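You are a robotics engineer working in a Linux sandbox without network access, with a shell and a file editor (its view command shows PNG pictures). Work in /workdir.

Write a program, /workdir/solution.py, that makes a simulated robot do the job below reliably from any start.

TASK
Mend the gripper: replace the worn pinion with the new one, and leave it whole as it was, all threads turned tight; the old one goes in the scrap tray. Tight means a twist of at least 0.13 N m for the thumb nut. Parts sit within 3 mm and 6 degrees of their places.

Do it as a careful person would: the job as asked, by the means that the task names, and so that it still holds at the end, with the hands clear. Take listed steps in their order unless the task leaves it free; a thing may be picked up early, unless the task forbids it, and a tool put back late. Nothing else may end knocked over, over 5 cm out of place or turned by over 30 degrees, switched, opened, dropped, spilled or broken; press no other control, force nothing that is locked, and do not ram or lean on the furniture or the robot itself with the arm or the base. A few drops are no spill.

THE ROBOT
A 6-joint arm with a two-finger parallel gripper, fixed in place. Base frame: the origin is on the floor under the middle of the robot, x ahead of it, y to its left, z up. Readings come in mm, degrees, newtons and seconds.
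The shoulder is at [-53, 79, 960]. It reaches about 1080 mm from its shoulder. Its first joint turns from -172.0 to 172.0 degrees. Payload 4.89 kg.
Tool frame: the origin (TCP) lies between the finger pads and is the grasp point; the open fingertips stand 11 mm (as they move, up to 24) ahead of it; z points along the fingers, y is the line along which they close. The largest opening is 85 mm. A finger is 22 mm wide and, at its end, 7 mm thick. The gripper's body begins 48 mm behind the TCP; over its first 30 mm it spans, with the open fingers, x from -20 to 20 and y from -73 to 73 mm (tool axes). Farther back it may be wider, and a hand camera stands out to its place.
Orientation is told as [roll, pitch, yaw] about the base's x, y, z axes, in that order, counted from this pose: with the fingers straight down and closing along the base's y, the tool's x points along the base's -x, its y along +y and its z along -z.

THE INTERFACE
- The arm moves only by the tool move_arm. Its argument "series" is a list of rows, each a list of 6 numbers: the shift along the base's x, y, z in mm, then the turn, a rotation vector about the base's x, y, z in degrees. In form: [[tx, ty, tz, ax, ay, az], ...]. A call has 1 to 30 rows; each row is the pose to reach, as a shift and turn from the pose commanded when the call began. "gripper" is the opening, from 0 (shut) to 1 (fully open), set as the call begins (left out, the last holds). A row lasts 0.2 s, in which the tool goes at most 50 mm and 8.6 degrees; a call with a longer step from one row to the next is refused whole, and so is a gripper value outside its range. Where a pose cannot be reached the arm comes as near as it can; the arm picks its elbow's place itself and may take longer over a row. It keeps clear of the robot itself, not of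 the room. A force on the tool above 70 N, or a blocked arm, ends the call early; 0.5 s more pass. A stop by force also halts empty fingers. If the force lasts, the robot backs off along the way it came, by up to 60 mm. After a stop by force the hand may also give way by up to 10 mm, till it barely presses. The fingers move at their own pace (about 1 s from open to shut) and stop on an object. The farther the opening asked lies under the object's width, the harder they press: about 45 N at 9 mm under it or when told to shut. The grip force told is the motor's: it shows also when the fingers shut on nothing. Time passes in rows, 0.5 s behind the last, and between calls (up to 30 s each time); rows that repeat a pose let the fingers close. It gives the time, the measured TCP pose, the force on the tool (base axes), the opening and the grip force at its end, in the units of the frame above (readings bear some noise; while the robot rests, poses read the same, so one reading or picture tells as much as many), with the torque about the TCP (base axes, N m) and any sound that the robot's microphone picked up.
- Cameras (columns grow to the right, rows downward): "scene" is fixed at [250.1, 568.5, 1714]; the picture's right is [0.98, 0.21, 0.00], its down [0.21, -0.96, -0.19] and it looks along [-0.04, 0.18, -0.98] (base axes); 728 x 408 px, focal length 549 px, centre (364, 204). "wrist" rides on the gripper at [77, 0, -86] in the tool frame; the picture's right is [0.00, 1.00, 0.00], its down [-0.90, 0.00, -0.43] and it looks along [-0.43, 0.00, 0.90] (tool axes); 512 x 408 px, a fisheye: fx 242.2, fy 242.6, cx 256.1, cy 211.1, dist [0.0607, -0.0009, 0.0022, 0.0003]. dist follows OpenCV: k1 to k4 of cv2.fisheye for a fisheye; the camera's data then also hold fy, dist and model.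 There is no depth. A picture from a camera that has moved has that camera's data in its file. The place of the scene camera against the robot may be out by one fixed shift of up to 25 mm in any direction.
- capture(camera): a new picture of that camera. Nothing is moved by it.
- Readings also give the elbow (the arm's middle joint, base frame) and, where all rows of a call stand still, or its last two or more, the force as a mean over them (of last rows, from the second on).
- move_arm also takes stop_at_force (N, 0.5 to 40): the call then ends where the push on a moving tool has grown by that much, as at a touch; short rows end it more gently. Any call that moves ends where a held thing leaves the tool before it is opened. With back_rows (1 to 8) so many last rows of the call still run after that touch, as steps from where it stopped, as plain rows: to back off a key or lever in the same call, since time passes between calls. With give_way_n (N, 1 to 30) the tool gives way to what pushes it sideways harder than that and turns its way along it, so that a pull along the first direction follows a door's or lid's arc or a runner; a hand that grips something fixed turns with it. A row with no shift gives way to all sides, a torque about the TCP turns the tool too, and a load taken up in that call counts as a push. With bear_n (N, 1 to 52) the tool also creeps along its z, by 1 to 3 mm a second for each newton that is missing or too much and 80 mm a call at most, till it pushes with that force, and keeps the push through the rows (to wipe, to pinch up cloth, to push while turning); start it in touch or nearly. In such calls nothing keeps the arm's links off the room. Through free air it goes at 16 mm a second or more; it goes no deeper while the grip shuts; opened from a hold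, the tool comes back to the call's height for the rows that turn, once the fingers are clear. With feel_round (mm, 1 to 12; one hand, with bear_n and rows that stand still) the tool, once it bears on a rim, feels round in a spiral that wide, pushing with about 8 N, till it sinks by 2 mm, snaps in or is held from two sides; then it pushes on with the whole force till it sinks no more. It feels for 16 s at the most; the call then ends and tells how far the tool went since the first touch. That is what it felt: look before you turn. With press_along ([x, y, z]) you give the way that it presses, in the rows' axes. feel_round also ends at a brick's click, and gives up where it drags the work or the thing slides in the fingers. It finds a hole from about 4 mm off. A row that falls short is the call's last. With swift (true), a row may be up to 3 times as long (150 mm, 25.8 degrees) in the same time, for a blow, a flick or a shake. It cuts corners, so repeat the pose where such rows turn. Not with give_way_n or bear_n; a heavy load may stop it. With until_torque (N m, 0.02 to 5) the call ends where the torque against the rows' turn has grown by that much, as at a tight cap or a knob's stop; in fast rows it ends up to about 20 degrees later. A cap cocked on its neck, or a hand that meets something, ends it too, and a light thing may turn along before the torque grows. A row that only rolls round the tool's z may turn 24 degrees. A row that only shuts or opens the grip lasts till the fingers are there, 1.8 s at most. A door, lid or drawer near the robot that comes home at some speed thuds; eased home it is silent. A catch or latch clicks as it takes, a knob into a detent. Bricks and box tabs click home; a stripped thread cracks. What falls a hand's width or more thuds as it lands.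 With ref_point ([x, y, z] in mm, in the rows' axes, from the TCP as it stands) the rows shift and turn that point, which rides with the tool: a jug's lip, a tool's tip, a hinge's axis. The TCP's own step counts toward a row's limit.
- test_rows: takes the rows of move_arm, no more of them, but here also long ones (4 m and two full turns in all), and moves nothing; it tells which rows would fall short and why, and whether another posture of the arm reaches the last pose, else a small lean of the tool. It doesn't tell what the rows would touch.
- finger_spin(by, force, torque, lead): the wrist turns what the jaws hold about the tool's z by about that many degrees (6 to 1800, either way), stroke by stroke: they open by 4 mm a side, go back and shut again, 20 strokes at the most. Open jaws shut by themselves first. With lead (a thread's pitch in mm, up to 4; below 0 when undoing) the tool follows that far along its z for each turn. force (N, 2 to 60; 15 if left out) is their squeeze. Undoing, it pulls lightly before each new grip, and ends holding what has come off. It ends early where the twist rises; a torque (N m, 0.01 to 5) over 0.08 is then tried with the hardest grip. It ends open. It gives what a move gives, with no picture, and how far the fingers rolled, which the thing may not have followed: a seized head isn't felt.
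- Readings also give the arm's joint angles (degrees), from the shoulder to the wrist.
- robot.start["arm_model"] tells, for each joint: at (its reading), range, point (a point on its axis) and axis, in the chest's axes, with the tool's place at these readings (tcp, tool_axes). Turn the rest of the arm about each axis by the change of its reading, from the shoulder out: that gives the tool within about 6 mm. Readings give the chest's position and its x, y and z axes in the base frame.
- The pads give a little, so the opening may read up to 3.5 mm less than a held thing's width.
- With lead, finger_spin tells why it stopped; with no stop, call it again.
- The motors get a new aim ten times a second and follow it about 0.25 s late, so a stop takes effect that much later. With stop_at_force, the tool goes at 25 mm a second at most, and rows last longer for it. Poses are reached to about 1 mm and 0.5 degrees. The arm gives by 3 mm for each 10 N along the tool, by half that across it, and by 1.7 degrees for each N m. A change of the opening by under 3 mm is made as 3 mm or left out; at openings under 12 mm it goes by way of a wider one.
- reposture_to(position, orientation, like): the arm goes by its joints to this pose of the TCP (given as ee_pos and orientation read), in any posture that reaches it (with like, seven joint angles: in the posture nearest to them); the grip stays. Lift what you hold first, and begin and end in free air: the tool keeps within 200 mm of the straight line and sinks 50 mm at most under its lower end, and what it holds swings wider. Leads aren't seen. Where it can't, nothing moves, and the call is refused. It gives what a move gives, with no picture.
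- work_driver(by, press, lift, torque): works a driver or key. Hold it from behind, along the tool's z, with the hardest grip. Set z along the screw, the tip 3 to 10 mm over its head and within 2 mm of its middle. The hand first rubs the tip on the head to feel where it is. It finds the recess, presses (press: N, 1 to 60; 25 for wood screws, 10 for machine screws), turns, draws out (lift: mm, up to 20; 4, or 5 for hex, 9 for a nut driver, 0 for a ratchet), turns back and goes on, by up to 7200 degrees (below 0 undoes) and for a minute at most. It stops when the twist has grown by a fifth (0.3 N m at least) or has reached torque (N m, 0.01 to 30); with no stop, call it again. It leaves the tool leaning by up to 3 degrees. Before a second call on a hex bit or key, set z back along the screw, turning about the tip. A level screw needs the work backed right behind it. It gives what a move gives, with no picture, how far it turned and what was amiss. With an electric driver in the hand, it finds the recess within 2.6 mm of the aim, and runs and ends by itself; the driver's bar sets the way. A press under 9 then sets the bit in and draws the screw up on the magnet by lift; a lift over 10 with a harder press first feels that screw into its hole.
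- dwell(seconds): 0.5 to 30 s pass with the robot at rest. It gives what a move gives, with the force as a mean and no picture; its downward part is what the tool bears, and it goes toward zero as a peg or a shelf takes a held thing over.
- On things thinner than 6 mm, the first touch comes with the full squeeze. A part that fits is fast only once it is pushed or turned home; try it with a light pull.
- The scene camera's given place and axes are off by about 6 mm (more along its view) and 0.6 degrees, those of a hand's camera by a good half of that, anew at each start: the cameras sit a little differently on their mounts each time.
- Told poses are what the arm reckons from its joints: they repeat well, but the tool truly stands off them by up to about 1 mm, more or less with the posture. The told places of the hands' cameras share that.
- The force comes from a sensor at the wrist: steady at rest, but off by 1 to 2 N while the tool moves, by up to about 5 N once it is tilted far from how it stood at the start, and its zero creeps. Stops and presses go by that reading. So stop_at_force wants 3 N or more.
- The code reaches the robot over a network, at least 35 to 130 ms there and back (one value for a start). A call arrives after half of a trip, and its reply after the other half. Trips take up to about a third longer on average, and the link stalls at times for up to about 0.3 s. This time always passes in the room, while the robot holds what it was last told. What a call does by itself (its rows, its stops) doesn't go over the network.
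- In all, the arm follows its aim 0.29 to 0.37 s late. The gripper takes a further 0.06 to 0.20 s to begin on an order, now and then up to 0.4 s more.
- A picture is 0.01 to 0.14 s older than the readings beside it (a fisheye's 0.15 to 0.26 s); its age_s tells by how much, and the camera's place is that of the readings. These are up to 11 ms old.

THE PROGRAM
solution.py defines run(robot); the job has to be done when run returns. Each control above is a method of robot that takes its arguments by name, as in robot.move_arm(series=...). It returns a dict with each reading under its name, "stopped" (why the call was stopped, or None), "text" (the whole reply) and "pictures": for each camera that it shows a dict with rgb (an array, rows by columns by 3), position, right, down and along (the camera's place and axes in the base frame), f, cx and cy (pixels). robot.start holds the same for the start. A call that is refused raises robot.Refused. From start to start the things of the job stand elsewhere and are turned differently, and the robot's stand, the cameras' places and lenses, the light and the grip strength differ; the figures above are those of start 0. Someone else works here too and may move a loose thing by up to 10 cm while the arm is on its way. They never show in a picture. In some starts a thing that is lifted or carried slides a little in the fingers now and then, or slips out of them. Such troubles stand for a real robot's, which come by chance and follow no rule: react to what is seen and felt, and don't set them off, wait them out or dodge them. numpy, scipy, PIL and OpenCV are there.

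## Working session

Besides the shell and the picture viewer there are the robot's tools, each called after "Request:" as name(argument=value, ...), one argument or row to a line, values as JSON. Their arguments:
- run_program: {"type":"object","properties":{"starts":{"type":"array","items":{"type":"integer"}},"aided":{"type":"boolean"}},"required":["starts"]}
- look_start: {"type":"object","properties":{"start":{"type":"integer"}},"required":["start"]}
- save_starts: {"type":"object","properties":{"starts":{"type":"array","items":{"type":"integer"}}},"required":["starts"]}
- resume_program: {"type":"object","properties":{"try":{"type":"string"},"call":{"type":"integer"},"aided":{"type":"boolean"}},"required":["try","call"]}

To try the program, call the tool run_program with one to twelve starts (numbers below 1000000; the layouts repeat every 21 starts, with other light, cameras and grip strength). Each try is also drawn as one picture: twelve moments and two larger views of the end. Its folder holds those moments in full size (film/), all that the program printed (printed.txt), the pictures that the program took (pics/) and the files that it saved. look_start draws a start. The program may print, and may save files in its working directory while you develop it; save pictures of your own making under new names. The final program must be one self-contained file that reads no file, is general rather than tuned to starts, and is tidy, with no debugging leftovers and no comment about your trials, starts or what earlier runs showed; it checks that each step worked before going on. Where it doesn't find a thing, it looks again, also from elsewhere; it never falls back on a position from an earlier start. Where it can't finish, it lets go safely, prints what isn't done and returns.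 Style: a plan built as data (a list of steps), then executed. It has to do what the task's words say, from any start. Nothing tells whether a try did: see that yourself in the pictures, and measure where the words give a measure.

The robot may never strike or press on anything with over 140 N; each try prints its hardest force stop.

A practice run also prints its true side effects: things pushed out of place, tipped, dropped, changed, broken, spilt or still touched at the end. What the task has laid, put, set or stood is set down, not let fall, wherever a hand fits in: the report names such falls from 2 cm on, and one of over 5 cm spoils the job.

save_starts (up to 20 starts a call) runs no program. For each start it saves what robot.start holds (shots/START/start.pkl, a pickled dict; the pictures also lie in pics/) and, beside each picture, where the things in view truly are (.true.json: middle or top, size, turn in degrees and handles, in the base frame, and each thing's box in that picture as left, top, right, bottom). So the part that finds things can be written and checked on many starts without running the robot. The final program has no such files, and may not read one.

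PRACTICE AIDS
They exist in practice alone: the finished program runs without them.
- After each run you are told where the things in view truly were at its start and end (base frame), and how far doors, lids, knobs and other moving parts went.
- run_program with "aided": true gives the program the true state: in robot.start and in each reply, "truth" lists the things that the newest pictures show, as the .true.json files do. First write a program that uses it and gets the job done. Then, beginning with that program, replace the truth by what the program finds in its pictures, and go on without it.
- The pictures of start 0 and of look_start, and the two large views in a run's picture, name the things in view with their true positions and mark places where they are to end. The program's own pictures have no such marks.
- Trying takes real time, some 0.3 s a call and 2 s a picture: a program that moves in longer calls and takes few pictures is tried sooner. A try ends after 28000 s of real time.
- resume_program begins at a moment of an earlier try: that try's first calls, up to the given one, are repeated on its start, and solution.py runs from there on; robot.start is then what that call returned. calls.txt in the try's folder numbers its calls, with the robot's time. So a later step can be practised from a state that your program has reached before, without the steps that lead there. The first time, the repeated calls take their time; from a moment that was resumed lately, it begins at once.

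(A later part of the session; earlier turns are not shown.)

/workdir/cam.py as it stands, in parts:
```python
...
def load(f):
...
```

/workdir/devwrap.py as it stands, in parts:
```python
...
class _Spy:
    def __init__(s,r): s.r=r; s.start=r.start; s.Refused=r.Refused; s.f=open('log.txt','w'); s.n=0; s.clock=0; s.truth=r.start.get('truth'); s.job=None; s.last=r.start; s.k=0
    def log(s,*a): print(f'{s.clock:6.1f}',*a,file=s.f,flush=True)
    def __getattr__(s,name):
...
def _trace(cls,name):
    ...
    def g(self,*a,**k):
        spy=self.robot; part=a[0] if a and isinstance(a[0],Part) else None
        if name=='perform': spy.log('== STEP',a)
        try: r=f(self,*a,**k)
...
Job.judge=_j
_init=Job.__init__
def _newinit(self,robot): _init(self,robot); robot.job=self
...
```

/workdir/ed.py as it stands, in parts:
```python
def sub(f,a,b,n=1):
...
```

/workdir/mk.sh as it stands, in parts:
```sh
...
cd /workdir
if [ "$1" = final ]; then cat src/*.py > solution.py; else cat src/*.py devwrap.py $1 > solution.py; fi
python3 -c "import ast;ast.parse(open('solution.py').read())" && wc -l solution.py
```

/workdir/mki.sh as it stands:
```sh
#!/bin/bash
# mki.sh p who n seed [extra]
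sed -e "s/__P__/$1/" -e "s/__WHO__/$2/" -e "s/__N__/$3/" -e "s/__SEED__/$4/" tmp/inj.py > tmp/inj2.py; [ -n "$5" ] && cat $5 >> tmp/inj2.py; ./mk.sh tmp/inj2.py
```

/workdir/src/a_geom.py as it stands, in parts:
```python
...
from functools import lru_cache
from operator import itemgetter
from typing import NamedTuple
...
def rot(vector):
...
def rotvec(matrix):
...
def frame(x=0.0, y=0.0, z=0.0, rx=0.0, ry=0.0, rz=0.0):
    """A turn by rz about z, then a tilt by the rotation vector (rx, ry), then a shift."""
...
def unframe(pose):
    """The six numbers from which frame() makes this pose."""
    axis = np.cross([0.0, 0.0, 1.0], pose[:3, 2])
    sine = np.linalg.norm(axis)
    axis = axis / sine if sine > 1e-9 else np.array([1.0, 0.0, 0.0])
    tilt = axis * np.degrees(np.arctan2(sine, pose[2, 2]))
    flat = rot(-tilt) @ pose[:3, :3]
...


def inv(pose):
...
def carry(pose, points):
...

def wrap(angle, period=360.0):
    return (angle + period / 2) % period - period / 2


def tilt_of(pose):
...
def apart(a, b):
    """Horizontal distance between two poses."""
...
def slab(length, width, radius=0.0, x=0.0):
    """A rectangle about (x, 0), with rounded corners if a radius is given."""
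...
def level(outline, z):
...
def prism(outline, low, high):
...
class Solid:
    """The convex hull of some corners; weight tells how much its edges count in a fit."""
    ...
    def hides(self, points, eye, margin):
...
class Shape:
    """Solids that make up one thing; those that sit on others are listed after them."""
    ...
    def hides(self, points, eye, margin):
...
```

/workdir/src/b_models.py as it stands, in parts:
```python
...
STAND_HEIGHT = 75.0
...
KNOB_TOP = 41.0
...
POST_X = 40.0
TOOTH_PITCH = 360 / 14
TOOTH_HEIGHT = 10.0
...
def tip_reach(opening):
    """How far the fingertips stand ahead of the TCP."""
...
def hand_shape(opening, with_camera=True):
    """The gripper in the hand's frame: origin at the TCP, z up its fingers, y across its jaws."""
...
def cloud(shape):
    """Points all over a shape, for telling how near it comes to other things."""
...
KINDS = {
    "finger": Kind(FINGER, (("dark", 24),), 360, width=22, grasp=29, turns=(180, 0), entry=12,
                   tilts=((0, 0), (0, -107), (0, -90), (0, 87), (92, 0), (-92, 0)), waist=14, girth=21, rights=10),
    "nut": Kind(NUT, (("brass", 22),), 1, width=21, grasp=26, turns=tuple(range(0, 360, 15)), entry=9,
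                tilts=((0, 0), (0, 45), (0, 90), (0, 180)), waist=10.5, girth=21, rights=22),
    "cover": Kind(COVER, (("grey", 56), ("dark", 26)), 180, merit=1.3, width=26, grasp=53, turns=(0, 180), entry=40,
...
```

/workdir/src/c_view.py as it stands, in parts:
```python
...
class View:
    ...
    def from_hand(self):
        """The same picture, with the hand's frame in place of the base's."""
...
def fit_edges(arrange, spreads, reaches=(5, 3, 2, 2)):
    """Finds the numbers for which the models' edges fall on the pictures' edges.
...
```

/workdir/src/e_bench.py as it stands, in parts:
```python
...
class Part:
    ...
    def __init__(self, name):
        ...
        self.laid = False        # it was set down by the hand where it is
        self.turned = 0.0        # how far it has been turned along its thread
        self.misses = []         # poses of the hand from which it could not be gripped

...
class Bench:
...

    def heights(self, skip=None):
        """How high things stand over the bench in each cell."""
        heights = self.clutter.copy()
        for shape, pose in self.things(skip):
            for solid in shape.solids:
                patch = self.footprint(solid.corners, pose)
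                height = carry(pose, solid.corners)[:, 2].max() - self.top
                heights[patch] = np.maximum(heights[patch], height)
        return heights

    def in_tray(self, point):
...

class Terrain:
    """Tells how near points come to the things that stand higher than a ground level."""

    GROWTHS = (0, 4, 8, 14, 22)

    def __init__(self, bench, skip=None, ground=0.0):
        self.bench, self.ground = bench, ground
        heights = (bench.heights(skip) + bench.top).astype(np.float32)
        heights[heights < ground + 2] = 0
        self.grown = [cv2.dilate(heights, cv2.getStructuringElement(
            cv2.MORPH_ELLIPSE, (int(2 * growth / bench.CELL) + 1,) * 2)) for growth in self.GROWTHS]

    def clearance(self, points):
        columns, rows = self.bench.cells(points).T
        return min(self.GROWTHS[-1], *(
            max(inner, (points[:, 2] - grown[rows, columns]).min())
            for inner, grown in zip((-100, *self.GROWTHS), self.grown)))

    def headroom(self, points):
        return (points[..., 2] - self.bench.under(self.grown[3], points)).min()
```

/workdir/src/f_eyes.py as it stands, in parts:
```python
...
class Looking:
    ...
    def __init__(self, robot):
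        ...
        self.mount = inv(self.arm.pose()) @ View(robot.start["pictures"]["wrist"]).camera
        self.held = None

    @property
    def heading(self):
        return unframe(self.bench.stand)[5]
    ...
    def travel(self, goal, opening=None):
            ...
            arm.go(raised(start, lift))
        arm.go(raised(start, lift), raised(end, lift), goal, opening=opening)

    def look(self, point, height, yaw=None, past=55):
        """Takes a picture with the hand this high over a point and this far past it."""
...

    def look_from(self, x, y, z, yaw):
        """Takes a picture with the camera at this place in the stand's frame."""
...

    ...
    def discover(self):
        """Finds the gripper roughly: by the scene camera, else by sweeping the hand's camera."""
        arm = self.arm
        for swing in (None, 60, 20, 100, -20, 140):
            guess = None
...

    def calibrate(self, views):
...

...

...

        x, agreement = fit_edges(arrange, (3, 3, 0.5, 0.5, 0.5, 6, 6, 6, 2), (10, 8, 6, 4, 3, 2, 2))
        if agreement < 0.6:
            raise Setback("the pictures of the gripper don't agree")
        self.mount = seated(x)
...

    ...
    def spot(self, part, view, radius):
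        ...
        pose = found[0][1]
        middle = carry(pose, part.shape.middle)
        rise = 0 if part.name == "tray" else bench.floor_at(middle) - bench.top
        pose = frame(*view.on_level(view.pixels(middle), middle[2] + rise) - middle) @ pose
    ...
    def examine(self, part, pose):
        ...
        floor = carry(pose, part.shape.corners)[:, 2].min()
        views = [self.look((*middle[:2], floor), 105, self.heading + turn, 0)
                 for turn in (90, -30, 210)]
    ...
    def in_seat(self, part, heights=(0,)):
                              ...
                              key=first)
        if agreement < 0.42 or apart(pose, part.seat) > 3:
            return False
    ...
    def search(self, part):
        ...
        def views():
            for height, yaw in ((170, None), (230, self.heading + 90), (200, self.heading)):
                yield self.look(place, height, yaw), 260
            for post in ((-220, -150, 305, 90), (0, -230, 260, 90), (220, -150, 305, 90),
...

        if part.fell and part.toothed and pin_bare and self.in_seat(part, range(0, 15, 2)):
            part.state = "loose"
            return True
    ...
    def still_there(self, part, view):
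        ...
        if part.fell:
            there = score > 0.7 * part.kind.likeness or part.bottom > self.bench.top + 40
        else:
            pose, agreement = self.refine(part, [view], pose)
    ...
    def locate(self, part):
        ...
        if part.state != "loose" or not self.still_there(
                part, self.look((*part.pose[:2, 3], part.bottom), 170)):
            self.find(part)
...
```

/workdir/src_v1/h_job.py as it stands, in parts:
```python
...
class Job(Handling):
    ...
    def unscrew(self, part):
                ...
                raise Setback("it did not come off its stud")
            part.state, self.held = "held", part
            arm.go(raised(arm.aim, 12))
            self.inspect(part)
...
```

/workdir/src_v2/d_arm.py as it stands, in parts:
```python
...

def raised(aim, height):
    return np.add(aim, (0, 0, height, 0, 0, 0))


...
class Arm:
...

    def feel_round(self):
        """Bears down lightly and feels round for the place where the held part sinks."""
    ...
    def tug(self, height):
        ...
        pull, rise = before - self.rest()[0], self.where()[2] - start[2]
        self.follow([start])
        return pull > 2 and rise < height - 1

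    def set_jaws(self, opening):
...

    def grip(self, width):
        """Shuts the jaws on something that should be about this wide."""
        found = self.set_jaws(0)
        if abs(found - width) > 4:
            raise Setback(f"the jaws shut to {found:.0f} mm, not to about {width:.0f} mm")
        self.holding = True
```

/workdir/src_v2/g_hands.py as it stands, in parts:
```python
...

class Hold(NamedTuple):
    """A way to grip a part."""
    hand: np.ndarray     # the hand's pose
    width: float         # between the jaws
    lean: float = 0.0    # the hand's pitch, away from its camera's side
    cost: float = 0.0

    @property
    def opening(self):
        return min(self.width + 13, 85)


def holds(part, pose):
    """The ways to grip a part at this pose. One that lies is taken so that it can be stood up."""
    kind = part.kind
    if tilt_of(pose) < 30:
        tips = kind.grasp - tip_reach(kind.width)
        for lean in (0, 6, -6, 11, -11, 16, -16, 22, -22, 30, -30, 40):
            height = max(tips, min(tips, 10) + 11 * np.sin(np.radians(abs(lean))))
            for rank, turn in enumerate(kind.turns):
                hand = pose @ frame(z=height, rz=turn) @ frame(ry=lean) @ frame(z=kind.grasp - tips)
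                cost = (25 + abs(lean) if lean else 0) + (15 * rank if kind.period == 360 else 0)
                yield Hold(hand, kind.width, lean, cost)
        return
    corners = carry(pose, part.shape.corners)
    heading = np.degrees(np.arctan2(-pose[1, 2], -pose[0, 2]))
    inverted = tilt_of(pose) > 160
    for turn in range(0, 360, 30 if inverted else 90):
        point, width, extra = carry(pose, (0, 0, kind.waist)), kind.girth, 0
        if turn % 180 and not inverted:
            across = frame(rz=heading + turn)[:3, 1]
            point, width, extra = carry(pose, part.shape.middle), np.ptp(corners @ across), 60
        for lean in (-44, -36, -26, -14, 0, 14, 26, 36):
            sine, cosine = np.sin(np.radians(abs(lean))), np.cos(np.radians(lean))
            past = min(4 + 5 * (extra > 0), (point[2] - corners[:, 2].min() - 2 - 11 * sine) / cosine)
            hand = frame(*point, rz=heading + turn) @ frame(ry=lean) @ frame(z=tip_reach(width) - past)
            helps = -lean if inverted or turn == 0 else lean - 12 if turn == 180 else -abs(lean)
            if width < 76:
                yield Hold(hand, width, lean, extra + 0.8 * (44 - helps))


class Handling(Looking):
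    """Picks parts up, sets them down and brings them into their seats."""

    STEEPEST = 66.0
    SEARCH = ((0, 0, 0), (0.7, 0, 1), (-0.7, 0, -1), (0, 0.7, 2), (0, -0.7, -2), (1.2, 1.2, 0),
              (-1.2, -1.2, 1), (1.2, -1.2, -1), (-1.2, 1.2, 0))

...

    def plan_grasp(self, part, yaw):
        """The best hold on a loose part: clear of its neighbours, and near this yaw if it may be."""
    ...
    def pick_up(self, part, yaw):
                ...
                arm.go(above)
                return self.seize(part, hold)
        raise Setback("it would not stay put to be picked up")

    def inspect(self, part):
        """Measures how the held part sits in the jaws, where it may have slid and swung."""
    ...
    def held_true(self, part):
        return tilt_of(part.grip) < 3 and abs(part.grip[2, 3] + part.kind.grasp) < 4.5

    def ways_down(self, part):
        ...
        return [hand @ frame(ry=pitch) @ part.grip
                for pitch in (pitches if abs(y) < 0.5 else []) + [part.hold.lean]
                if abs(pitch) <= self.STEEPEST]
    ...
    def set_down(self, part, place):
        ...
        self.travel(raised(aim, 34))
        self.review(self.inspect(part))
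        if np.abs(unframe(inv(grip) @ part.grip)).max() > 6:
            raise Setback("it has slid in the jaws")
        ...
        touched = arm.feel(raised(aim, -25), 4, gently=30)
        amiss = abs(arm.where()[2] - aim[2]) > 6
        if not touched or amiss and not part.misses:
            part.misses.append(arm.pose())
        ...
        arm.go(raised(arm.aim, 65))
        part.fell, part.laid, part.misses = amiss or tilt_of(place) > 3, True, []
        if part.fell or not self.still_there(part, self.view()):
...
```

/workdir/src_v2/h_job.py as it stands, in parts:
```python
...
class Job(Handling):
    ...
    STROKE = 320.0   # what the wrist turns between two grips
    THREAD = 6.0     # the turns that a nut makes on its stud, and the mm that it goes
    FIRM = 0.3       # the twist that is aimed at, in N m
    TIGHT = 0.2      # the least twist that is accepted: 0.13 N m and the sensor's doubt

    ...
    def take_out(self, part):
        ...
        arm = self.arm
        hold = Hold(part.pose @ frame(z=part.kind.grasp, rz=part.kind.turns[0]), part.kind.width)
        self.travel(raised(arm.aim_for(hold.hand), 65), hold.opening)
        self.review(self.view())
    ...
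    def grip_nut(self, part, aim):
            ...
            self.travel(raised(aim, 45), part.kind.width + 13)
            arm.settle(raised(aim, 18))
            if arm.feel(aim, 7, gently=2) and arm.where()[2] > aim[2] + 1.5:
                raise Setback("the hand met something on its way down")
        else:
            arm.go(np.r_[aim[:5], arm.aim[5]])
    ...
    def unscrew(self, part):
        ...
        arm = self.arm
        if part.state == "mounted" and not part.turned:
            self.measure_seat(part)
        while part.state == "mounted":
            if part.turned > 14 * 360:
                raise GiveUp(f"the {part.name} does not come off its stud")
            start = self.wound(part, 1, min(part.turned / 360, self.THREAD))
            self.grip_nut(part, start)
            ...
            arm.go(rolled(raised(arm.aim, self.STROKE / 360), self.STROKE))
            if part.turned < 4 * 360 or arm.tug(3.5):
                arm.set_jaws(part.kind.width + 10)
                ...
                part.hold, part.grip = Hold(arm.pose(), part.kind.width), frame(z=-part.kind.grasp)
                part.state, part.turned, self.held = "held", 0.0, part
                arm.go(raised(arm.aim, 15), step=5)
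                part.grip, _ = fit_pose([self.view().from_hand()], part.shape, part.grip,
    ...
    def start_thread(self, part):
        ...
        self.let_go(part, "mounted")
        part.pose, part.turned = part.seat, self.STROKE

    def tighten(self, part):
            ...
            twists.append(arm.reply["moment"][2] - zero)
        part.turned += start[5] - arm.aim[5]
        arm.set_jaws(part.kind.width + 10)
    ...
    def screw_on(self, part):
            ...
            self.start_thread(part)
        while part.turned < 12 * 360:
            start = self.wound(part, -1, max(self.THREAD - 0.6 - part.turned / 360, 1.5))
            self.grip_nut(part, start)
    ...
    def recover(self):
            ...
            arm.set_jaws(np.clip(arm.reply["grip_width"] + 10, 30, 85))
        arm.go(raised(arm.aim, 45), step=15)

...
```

```bash
cd /workdir && python3 - <<'E'
from ed import sub
# ---- calibration
sub('f_eyes.py','''        x, agreement = fit_edges(arrange, (3, 3, 0.5, 0.5, 0.5, 6, 6, 6, 2), (10, 8, 6, 4, 3, 2, 2))
        if agreement < 0.6:
''','''        agreement, x = max((fit_edges(arrange, (3, 3, 0.5, 0.5, 0.5, 6, 6, 6, 2),
                                      (*range(widest, 3, -2), 3, 2, 2))[::-1]
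                            for widest in (10, 14, 22)), key=first)
        if agreement < 0.72:
''')
# ---- arm
sub('d_arm.py','''        self.follow([start])
        return pull > 2 and rise < height - 1
''','''        held_on = pull > 2 and rise < height - 1
        if held_on:
            self.follow([start])
        return held_on
''')
sub('d_arm.py','''    def grip(self, width):
        """Shuts the jaws on something that should be about this wide."""
        found = self.set_jaws(0)
        if abs(found - width) > 4:
''','''    def grip(self, width, less=4.0):
        """Shuts the jaws on something that should be this wide, or a little less."""
        found = self.set_jaws(0)
        if not width - less <= found <= width + 4:
''')
sub('d_arm.py','''    def feel_round(self):''','''    def reach_in(self, aim, offset, opening):
        """Brings the open jaws to an aim from a little way off, feeling for anything in the way."""
        self.settle(aim + offset, opening)
        self.expect_free()
        if self.feel(aim, 7, gently=2) and np.linalg.norm((self.where() - aim)[:3]) > 2:
            raise Setback("the hand met something on its way in")

    def expect_free(self):
        if np.linalg.norm(self.reply["force"]) > 14:
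            raise Setback("the hand touches something")

    def feel_round(self):''')
sub('d_arm.py','''def raised(aim, height):
    return np.add(aim, (0, 0, height, 0, 0, 0))
''','''UP = np.array([0.0, 0.0, 1.0, 0.0, 0.0, 0.0])


def raised(aim, height):
    return aim + height * UP
''')
# ---- bench
sub('e_bench.py','''        self.turned = 0.0        # how far it has been turned along its thread
''','''        self.turns = THREAD      # by how many turns a nut is on its thread
''')
sub('b_models.py','''TOOTH_PITCH =''','''THREAD = 6.0         # the turns that a nut makes on its stud, and the mm that it goes
HEADWAY = 53.0       # under the ends of the gripper's body
TOOTH_PITCH =''')
sub('e_bench.py','''    def heights(self, skip=None):
        """How high things stand over the bench in each cell."""
        heights = self.clutter.copy()
        for shape, pose in self.things(skip):
            for solid in shape.solids:
                patch = self.footprint(solid.corners, pose)
                height = carry(pose, solid.corners)[:, 2].max() - self.top
                heights[patch] = np.maximum(heights[patch], height)
        return heights
''','''    def heights(self, skip=None, under=np.inf):
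        """How high things stand over the bench in each cell, but for those that hang over a level.

        While a part that fell is lost, it is reckoned to stand anywhere on the gripper.
        """
        heights, things = self.clutter.copy(), self.things(skip)
        for part in self.parts.values():
            if part.fell and part.state == "lost":
                top = KNOB_TOP + part.shape.corners[:, 2].max()
                things.append((Shape(Solid(prism(slab(200, 72), 0, top))), self.stand))
        for shape, pose in things:
            for solid in shape.solids:
                levels = carry(pose, solid.corners)[:, 2] - self.top
                if levels.min() < under:
                    patch = self.footprint(solid.corners, pose)
                    heights[patch] = np.maximum(heights[patch], levels.max())
        return heights

    def sheltered(self, part):
        """Whether a part lies under the gripper's body, wholly or in part."""
        x, y, z = carry(inv(self.stand) @ part.pose, cloud(part.shape)).T
        return np.any((np.abs(x) < 95) & (np.abs(y) < 31) & (z < HEADWAY - STAND_HEIGHT - 10))

    def hidden(self, point, eye, skip=None):
        return any(shape.hides(carry(inv(pose), [point]), carry(inv(pose), eye), 0)[0]
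                   for shape, pose in self.things(skip))
''')
s=open('src/e_bench.py').read(); i=s.index('class Terrain')
s=s[:i]+'''class Terrain:
    """Tells how near points come to the things that stand higher than a ground level."""

    GROWTHS = (0, 4, 8, 14, 22)

    def __init__(self, bench, skip=None, ground=0.0, under=np.inf):
        self.bench, self.ground = bench, ground
        heights = (bench.heights(skip, under) + bench.top).astype(np.float32)
        heights[heights < ground + 2] = 0
        self.grown = [cv2.dilate(heights, cv2.getStructuringElement(
            cv2.MORPH_ELLIPSE, (int(2 * growth / bench.CELL) + 1,) * 2)) for growth in self.GROWTHS]

    def clearance(self, points):
        columns, rows = self.bench.cells(points).T
        return min(self.GROWTHS[-1], *(
            max(inner, (points[:, 2] - grown[rows, columns]).min(initial=np.inf))
            for inner, grown in zip((-100, *self.GROWTHS), self.grown)))

    def headroom(self, points):
        return (points[..., 2] - self.bench.under(self.grown[3], points)).min()
'''
open('src/e_bench.py','w').write(s)
# ---- eyes
sub('f_eyes.py','''        self.held = None

''','''        self.held = None
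        self.way_out = UP

''')
sub('f_eyes.py','''        arm.go(raised(start, lift), raised(end, lift), goal, opening=opening)
''','''        self.way_out = UP
        arm.go(raised(start, lift), raised(end, lift), goal, opening=opening)
        arm.expect_free()
''')
s=open('src/f_eyes.py').read(); i=s.index('    def look(self'); k=s.index('    def look_from')
s=s[:i]+'''    def look(self, part, point, height, yaw, past=55):
        """Takes a picture with the hand about this high over a point and this far past it."""
        arm, terrain = self.arm, Terrain(self.bench, self.held)
        options = []
        for turn, back in product((0, 30, -30, 60, -60, 90, -90, 135, -135, 180), (0, 35, 70)):
            hand = frame(*point, rz=yaw + turn) @ frame(past - back, 0, height)
            aim = arm.leaned(arm.aim_for(hand))
            lift = max(0, 15 - terrain.headroom(self.bulk(aim, 76)))
            eye = carry(frame(*raised(aim, lift)), self.mount[:3, 3])
            hidden = self.bench.hidden(np.add(point, (0, 0, 12)), eye, part)
            if arm.reaches(raised(aim, lift)):
                options.append((lift + 0.5 * abs(turn) + back + 200 * hidden, raised(aim, lift)))
        if not options:
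            raise Setback("there is no reaching over the place to be looked at")
        self.travel(min(options, key=first)[1], None if self.held else 76)
        return self.view()

'''+s[k:]
open('src/f_eyes.py','w').write(s)
sub('a_geom.py','from operator','from itertools import product\nfrom operator')
sub('f_eyes.py','''self.look((*middle[:2], floor), 105''','''self.look(part, (*middle[:2], floor), 105''')
sub('f_eyes.py','''        middle = carry(pose, part.shape.middle)
        floor = carry''','''        middle, part.state = carry(pose, part.shape.middle), "lost"
        floor = carry''')
sub('f_eyes.py','''((170, None), (230''','''((170, self.arm.aim[5]), (230''')
sub('f_eyes.py','''self.look(place, height, yaw)''','''self.look(part, place, height, yaw)''')
sub('f_eyes.py','''self.look((*part.pose[:2, 3], part.bottom), 170))''','''self.look(part, (*part.pose[:2, 3], part.bottom), 170, self.arm.aim[5]))''')
sub('f_eyes.py','''        if agreement < 0.42 or''','''        if agreement < 0.6 or''')
sub('f_eyes.py','''        if part.fell and part.toothed and pin_bare and self.in_seat(part, range(0, 15, 2)):
''','''        if (part.fell and part.toothed and pin_bare and apart(part.pose, part.seat) < 25
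                and not part.misses and self.in_seat(part, range(0, 15, 2))):
''')
# ---- hands
s=open('src/g_hands.py').read(); i=s.index('class Hold('); k=s.index('class Handling')
s=s[:i]+'''class Hold(NamedTuple):
    """A way to grip a part."""
    hand: np.ndarray     # the hand's pose
    width: float         # between the jaws
    lean: float = 0.0    # the hand's pitch, away from its camera's side
    cost: float = 0.0
    rough: bool = False  # it only serves to bring the part to an open place

    @property
    def opening(self):
        return min(self.width + 13, 85)


def standing_holds(part, pose):
    kind = part.kind
    tips = kind.grasp - tip_reach(kind.width)
    for lean in (0, 6, -6, 11, -11, 16, -16, 22, -22, 30, -30, 40):
        height = max(tips, min(tips, 10) + 11 * sine(abs(lean)))
        for rank, turn in enumerate(kind.turns):
            hand = pose @ frame(z=height, rz=turn) @ frame(ry=lean) @ frame(z=kind.grasp - tips)
            cost = (25 + abs(lean) if lean else 0) + (15 * rank if kind.period == 360 else 0)
            yield Hold(hand, kind.width, lean, cost)


def lying_holds(part, pose):
    """Holds across a lying part; those cost least from which it is soonest stood up."""
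    kind, inverted = part.kind, tilt_of(pose) > 160
    point = carry(pose, (0, 0, kind.waist))
    height = point[2] - carry(pose, part.shape.corners)[:, 2].min()
    heading = np.degrees(np.arctan2(-pose[1, 2], -pose[0, 2]))
    for turn, lean in product(range(0, 360, 30 if inverted else 180), (-44, -36, -26, -14, 0, 14, 26, 36)):
        past = min(4, (height - 2 - 11 * sine(abs(lean))) / sine(90 - lean))
        hand = frame(*point, rz=heading + turn) @ frame(ry=lean)
        helps = -lean if inverted or turn == 0 else lean - 12
        yield Hold(hand @ frame(z=tip_reach(kind.girth) - past), kind.girth, lean, 0.8 * (44 - helps))


def rough_holds(part, pose):
    """Holds from all sides, for a part in a tight corner; those across its narrow way cost least."""
    points = carry(pose, cloud(part.shape))
    for yaw, share in product(range(0, 360, 15), (0, -0.3, 0.3)):
        base = frame(*carry(pose, part.shape.middle)[:2], points[:, 2].min(), rz=yaw)
        local = carry(inv(base), points)
        shift = share * np.ptp(local[:, 0])
        pinched = local[np.abs(local[:, 0] - shift) < 11]
        (_, y, z), (_, width, _) = (pinched.min(0) + pinched.max(0)) / 2, np.ptp(pinched, axis=0)
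        for lean in (0, 15, -15, 30, -30, 44, -44, 58) if width < 74 else ():
            height = max(z - 3, 2.5 + 5 * sine(90 - lean) + 11 * sine(abs(lean)))
            hand = base @ frame(shift, y, height) @ frame(ry=lean) @ frame(z=tip_reach(20) - 5)
            cost = 100 + 1.5 * max(width - part.kind.girth, 0) + 50 * abs(share) + abs(lean) / 4
            yield Hold(hand, width, lean, cost, True)


def holds(part, pose):
    return (standing_holds if tilt_of(pose) < 30 else lying_holds)(part, pose)


'''+s[k:]
i=s.index('    def plan_grasp'); k=s.index('    def inspect')
s=s[:i]+'''    def way_in(self, part, hold):
        """The side from which a part is reached: from above, or along the hand if under the gripper."""
        return np.r_[hold.hand[:3, 2], 0, 0, 0] if self.bench.sheltered(part) else UP

    def room_under(self, part, hold, terrain, lower):
        """The room on the way under the gripper's body, and out again with the part."""
        hand = carry(hold.hand, cloud(hand_shape(round(hold.opening))))
        both = np.vstack([hand, carry(part.pose, cloud(part.shape))])
        points = np.vstack([hand, *[both + back * hold.hand[:3, 2] for back in (20, 40, 60)]])
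        low = points[:, 2] < self.bench.top + HEADWAY - 4
        outside = hold.hand @ frame(z=self.HOVER)
        if not self.arm.reaches(self.arm.aim_for(hold.hand)) or hand[:, 2].min() < part.bottom - 1:
            return -np.inf
        return min(lower.clearance(points[low]), terrain.clearance(points[~low]),
                   terrain.clearance(both + self.HOVER * hold.hand[:3, 2]),
                   self.room(outside, hold.opening, terrain))

    def plan_grasp(self, part, yaw):
        """The best hold on a loose part: clear of its neighbours, and near this yaw if it may be."""
        bench, sheltered = self.bench, self.bench.sheltered(part)
        terrain = Terrain(bench, part, part.bottom)
        lower = Terrain(bench, part, part.bottom, HEADWAY - 4) if sheltered else None
        least, best = np.inf, None
        for hold in sorted([*holds(part, part.pose), *rough_holds(part, part.pose)],
                           key=lambda hold: hold.cost):
            if hold.cost - 65 > least:
                break
            room = (self.room_under(part, hold, terrain, lower) if sheltered
                    else self.room(hold.hand, hold.opening, terrain))
            misses = sum(apart(hand, hold.hand) < 20
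                         and np.linalg.norm(rotvec(inv(hand) @ hold.hand)) < 25 for hand in part.misses)
            cost = (hold.cost - 1.5 * room - 8 * min(room, 4) + 100 * misses
                    + 0.02 * abs(self.arm.aim_for(hold.hand)[5] - yaw))
            if room >= 0 and cost < least:
                least, best = cost, hold
        if best is None:
            raise GiveUp(f"there is no way to grip the {part.name}")
        return best

    def seize(self, part, hold):
        """Shuts the jaws on a part, sees how it sits in them and draws it slowly from its place."""
        arm, way = self.arm, self.way_in(part, hold)
        aim, top = arm.aim_for(hold.hand), carry(part.pose, part.shape.corners)[:, 2].max()
        on_stud = part.kind is KINDS["nut"] and apart(part.pose, part.seat) < 4
        part.misses.append(hold.hand)
        if part.fell:
            part.state = "lost"
        self.way_out = way
        arm.reach_in(aim, way * (min(top + 36 - aim[2], 60) if way is UP else 60), hold.opening)
        arm.grip(hold.width, hold.width - 7 if hold.rough else 4)
        miss = unframe(inv(arm.pose()) @ hold.hand) * (1, 0, 1, 0, 1, 0)
        part.grip = frame(*miss) @ inv(hold.hand) @ part.pose
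        part.hold, part.state, part.misses, self.held = hold, "held", [], part
        part.fell = part.laid = False
        if not hold.rough:
            own = self.view().from_hand()
            part.grip, _ = fit_pose([own], part.shape, part.grip, (1, 0.3, 0.2, 0, 0.5, 0))
        if on_stud and arm.tug(3.5):
            self.let_go(part, "mounted")
            part.turns = 1.0
            raise Setback("it has caught its thread")
        arm.go(arm.aim + way * (part.kind.entry + 6 if way is UP else self.HOVER), step=5)

    def pick_up(self, part, yaw):
        """Takes a loose part from wherever it now is."""
        arm = self.arm

        def hover(hold):
            return arm.aim_for(hold.hand) + self.HOVER * self.way_in(part, hold)

        for _ in range(6):
            if part.state != "loose":
                self.find(part)
            for other in self.parts.values():
                if other.state == "lost" and not self.search(other):
                    other.state = "missing"
            hold = self.plan_grasp(part, yaw)
            self.travel(hover(hold), hold.opening)
            view = self.view()
            if not self.still_there(part, view):
                self.spot(part, view, 150)
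                continue
            self.review(view)
            hold = self.plan_grasp(part, arm.aim[5])
            if np.abs(hover(hold) - arm.aim).max() < 16:
                arm.go(hover(hold))
                return self.seize(part, hold)
        raise Setback("it would not stay put to be picked up")

'''+s[k:]
open('src/g_hands.py','w').write(s)
sub('g_hands.py','''    STEEPEST = 66.0
''','''    STEEPEST = 66.0
    HOVER = 70.0
''')
sub('a_geom.py','''def wrap(''','''def sine(angle):
    return np.sin(np.radians(angle))


def wrap(''')
sub('a_geom.py','''    sine = np.linalg.norm(axis)
    axis = axis / sine if sine > 1e-9 else np.array([1.0, 0.0, 0.0])
    tilt = axis * np.degrees(np.arctan2(sine, pose[2, 2]))''','''    length = np.linalg.norm(axis)
    axis = axis / length if length > 1e-9 else np.array([1.0, 0.0, 0.0])
    tilt = axis * np.degrees(np.arctan2(length, pose[2, 2]))''')
sub('g_hands.py','''        return tilt_of(part.grip) < 3 and abs(part.grip[2, 3] + part.kind.grasp) < 4.5''','''        return (not part.hold.rough and tilt_of(part.grip) < 3
                and abs(part.grip[2, 3] + part.kind.grasp) < 4.5)''')
sub('g_hands.py','''(pitches if abs(y) < 0.5 else [])''','''([] if part.hold.rough or abs(y) > 0.5 else pitches)''')
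sub('g_hands.py','''        self.review(self.inspect(part))
        if np.abs''','''        self.review(self.view() if part.hold.rough else self.inspect(part))
        if np.abs''')
sub('g_hands.py','''        amiss = abs(arm.where()[2] - aim[2]) > 6
''','''        amiss = abs(arm.where()[2] - aim[2]) > (14 if part.hold.rough else 6)
''')
sub('g_hands.py','''amiss or tilt_of(place) > 3, True, []''','''amiss or part.hold.rough or tilt_of(place) > 3, True, []''')
# ---- job
sub('h_job.py','''    THREAD = 6.0     # the turns that a nut makes on its stud, and the mm that it goes
''','')
sub('h_job.py','self.THREAD','THREAD',0)
sub('h_job.py','''        self.seize(part, hold)
        arm.go(raised(arm.aim, part.kind.entry + 6), step=5)
''','''        self.seize(part, hold)
''')
sub('h_job.py','''        self.travel(raised(arm.aim_for(hold.hand), 65), hold.opening)''','''        self.travel(raised(self.arm.aim_for(hold.hand), self.HOVER), hold.opening)''')
sub('h_job.py','''        arm = self.arm
        hold = Hold(part.pose''','''        hold = Hold(part.pose''')
sub('h_job.py','''            arm.settle(raised(aim, 18))
            if arm.feel(aim, 7, gently=2) and arm.where()[2] > aim[2] + 1.5:
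                raise Setback("the hand met something on its way down")
''','''            arm.reach_in(aim, 18 * UP, None)
''')
sub('h_job.py','''part.state == "mounted" and not part.turned:''','''part.state == "mounted" and part.turns == THREAD:''')
sub('h_job.py','''part.turned > 14 * 360:''','''part.turns < -8:''')
sub('h_job.py','''            start = self.wound(part, 1, min(part.turned / 360, THREAD))
            self.grip_nut(part, start)
            part.turned += self.STROKE
''','''            self.grip_nut(part, self.wound(part, 1, THREAD - max(part.turns, 0)))
            part.turns -= self.STROKE / 360
''')
sub('h_job.py','''part.turned < 4 * 360 or''','''part.turns > 2 or''')
sub('h_job.py','''part.state, part.turned, self.held = "held", 0.0, part
                arm.go(raised(arm.aim, 15), step=5)''','''part.state, self.held = "held", part
                arm.go(raised(arm.aim, 12), step=5)''')
sub('h_job.py','''part.pose, part.turned = part.seat, self.STROKE''','''part.pose, part.turns = part.seat, self.STROKE / 360''')
sub('h_job.py','''part.turned += start[5] - arm.aim[5]''','''part.turns += (start[5] - arm.aim[5]) / 360''',0)
sub('h_job.py','''while part.turned < 12 * 360:''','''while part.turns < 2 * THREAD:''')
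sub('h_job.py','''THREAD - 0.6 - part.turned / 360, 1.5''','''THREAD - 0.6 - part.turns, 1.5''')
sub('h_job.py','''                if part.turned > (THREAD - 1.5) * 360:
                    return
                part.turned = THREAD * 360 - part.turned
''','''                if part.turns > THREAD - 1.5:
                    return
''')
sub('h_job.py','''        arm.go(raised(arm.aim, 45), step=15)''','''        arm.go(arm.aim + 50 * self.way_out, step=15)''')
E
grep -n "turned" src/*.py; ./mk.sh; cat tmp/x3.py tmp/x4.py | head -60
```

```text
src/e_bench.py:145:        """Free places for a part that is turned as in this pose: near it, with room all round."""
src/g_hands.py:75:        """The pose turned by whole periods of the part, to bring the hand nearest to a yaw."""
1982 solution.py
def camtest(self):
    arm=self.arm; top=self.bench.top
    for yaw,lean in ((90,-45),(90,-55),(90,-66),(0,-55),(0,-66),(0,66),(180,66),(90,55),(-90,66)):
        hand=frame(-40,640,top+75,rz=yaw)@frame(ry=lean); aim=arm.aim_for(hand)
        low=lambda a:round(carry(frame(*a),cloud(hand_shape(22)))[:,2].min()-top,1)
        print(yaw,lean,'reach',arm.reaches(aim),np.round(arm.posture(aim)),'housing',round(arm.housings(aim)[:,2].min()-top))
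        if not arm.reaches(aim) or arm.housings(aim)[:,2].min()-top<70: continue
        try:
            self.travel(aim,22); arm.settle(aim)
            t=arm.feel(raised(aim,-70),5,gently=60); w=arm.where()
            print('   touch',t,'z',round(w[2]-top,1),'model low',low(w),arm.reply['joint angles'],arm.reply['moment'])
            arm.go(raised(arm.aim,80))
        except (Setback,self.robot.Refused) as e: print('   ',e,arm.reply['text'][-200:])
Job.camtest=camtest
PLAN[1:]=[('camtest',)]
def breakaway(self,part):
    arm=self.arm
    if not part.turned and part.state=='mounted' and not getattr(self,'_m',0): self.measure_seat(part); self._m=1
    self.grip_nut(part,self.wound(part,1,1.0)); z=np.mean([arm.rest()[1] for _ in range(4)]); out=[]
    for k in range(14):
        arm.follow([rolled(arm.aim,3)]); a=arm.reply['moment'][2]-z; b=np.mean([arm.rest()[1] for _ in range(2)])-z; out.append(f'{a:.2f}/{b:.2f}')
    self.view(); print('undo',*out,_true(self.robot,part,part.pose)); arm.set_jaws(31)
def retight(self,part):
    arm=self.arm
    self.grip_nut(part,self.wound(part,-1,1.0)); z=np.mean([arm.rest()[1] for _ in range(4)]); out=[]
    for k in range(26):
        arm.follow([rolled(arm.aim,-4)]); a=arm.reply['moment'][2]-z; b=np.mean([arm.rest()[1] for _ in range(2)])-z; out.append(f'{a:.2f}/{b:.2f}')
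        if k%3==2: self.view(); out.append('['+_true(self.robot,part,part.pose).split('] y')[-1].split()[0]+']')
        if b>self.LIM or arm.heard('crack'): break
    self.view(); print('do',*out,arm.reply.get('heard'),_true(self.robot,part,part.pose)); arm.set_jaws(31)
def more(self): self.LIM+=.25
Job.breakaway=breakaway; Job.retight=retight; Job.LIM=.2; Job.more=more
PLAN[1:]=[('remove','left finger')]+[('breakaway','left nut'),('retight','left nut'),('more',)]*2+[('breakaway','left nut')]
```

```bash
cd /workdir && python3 - <<'E'
from ed import sub
sub('h_job.py','arm.aim + 50 * self.way_out','arm.aim + 70 * self.way_out')
sub('f_eyes.py','''            there = score > 0.7 * part.kind.likeness or part.bottom > self.bench.top + 40
''','''            there = (score > 0.7 * part.kind.likeness or part.bottom > self.bench.top + 40
                     or self.bench.sheltered(part))
''')
sub('devwrap.py',"""if name=='perform': spy.log('== STEP',a)""","""if name=='perform': spy.log('== STEP',a); spy.step=a
        if name=='seize': h=a[1]; spy.log('    hold lean',h.lean,'cost %.0f'%h.cost,'w %.0f'%h.width,'rough'*h.rough,'under'*bool(self.bench.sheltered(part)),'at',carry(inv(self.bench.stand)@part.pose,part.shape.middle).round())""")
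sub('devwrap.py',"""_init=Job.__init__""","""_pr=print
def print(*a,**k):
    _pr(*a,**k)
    if 'file' not in k and '_SPY' in globals(): _SPY.log('  PRINT',*a)
_init=Job.__init__""")
sub('devwrap.py',"""def log(s,*a): print(""","""def log(s,*a): _pr(""")
E
cat > tmp/inj.py <<'E'

# ---- injected drops
import random as _rnd
_P=float('__P__'); _WHO='__WHO__'.split(',')
_ga=_Spy.__getattr__
def _ga2(s,name):
    call=_ga(s,name)
    if name!='move_arm': return call
    def mv(**kw):
        j=s.job; rows=np.array(kw['series'])
        if 'rng' not in s.__dict__: s.rng=_rnd.Random(str(s.start['ee_pos'])+str(s.start['pictures']['wrist']['position'])+'__SEED__'); s.drops={}
        if j.held and j.arm.holding and set(kw)=={'series'} and len(rows)>=4 and np.abs(rows[:,:3]).max()>14 and any(w in j.held.name for w in _WHO) and s.drops.get(s.step,0)<int('__N__'):
            loc=carry(inv(j.bench.stand),rows[:,:3]+j.arm.aim[:3]); near=(np.abs(loc[:,0])<135)&(np.abs(loc[:,1])<75)
            w=np.where(near,2.5,1.)*np.maximum(np.linalg.norm(np.diff(np.vstack([[0,0,0],rows[:,:3]]),axis=0),axis=1),6)
            if s.rng.random()<_P*w.sum()/600:
                k=min(max(1,s.rng.choices(range(len(rows)),w)[0]),len(rows)-1); s.drops[s.step]=s.drops.get(s.step,0)+1
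                call(series=rows[:k].tolist())
                b=rows[k-1]; f=s.rng.choice([0,.3,.6,1]); rest=[[*(r[:2]-b[:2])*f,max(0,r[2]-b[2]),*rotvec(rot(r[3:])@rot(b[3:]).T)] for r in rows[k:k+2]]
                r=call(series=np.array(rest).tolist(),gripper=min(1,(s.last['grip_width']+16)/85))
                s.log('  ## INJECTED DROP',j.held.name,r['ee_pos'],carry(inv(j.bench.stand),r['ee_pos']).round())
                call(series=[[0,0,35,0,0,0],[0,0,60,0,0,0]]); return call(series=[[0.]*6],gripper=0.)
        return call(**kw)
    return mv
_Spy.__getattr__=_ga2
E
./mki.sh 0.45 finger,nut,pinion,cover 1 c
cat > t14.py <<'E'
exec(open('t2.py').read().split("if __name__")[0])
class FakeRobot:
    def __init__(s,i): s.start=pickle.load(open(f'shots/{i}/start.pkl','rb'))
def job(run,n,i):
    j,v=restore(run,n); j.arm=Arm(FakeRobot(i)); return j
for run,n,i,name in (('023_start4',26,4,'right finger'),('023_start10',21,10,'left finger'),('023_start19',29,19,'right nut')):
    j=job(run,n,i); p=j.parts[name]; print(p.state,carry(inv(j.bench.stand)@p.pose,p.shape.middle),j.bench.sheltered(p))
    for k in range(3):
        t0=time.time(); h=j.plan_grasp(p,0); print(unframe(h.hand),h[1:],j.room(h.hand,h.opening,Terrain(j.bench,p,p.bottom)),'%.1fs'%(time.time()-t0)); p.misses.append(h.hand)
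E
ls shots | tr '\n' ' '; python3 t14.py
```

```text
2012 solution.py
0 1 10 11 12 13 14 15 16 17 18 19 2 3 4 5 6 7 8 9 loose [-107.22   96.25  -64.44] False
[707.55 650.75 767.52 -22.   -38.11 -30.  ] (np.float64(27.160932721938025), -44, np.float64(120.24139908290704), True) 22 0.3s
[707.55 650.75 767.52 -22.   -38.11 150.  ] (np.float64(27.16093272193814), 44, np.float64(120.24139908290721), True) 22 0.1s
[693.49 666.96 767.52 -22.   -38.11 -30.  ] (np.float64(22.91940562857951), -44, np.float64(128.87910844286927), True) 22 0.3s
loose [-109.23    2.83  -66.79] True
[  24.43  745.15  764.88   50.23  -29.   -120.  ] (np.float64(29.4947965156191), 58, np.float64(142.24219477342865), True) -inf 1.6s
[ 57.03 781.57 767.72  11.39 -42.5   15.  ] (np.float64(28.62553954813268), -44, np.float64(137.43830932219902), True) -100 2.1s
[  57.03  781.57  767.72   11.39  -42.5  -165.  ] (np.float64(28.62553954813268), 44, np.float64(137.43830932219902), True) -100 1.2s
loose [172.68 -53.46 -60.03] False
[337.53 821.88 770.27   0.     0.    60.  ] (np.float64(23.523241144214865), 0, np.float64(118.7848617163223), True) 0 0.4s
[337.53 821.88 770.27   0.     0.    60.  ] (np.float64(23.523241144214865), 0, np.float64(118.7848617163223), True) 0 0.4s
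[337.53 821.88 770.27   0.     0.    60.  ] (np.float64(23.523241144214865), 0, np.float64(118.7848617163223), True) 0 0.4s
```

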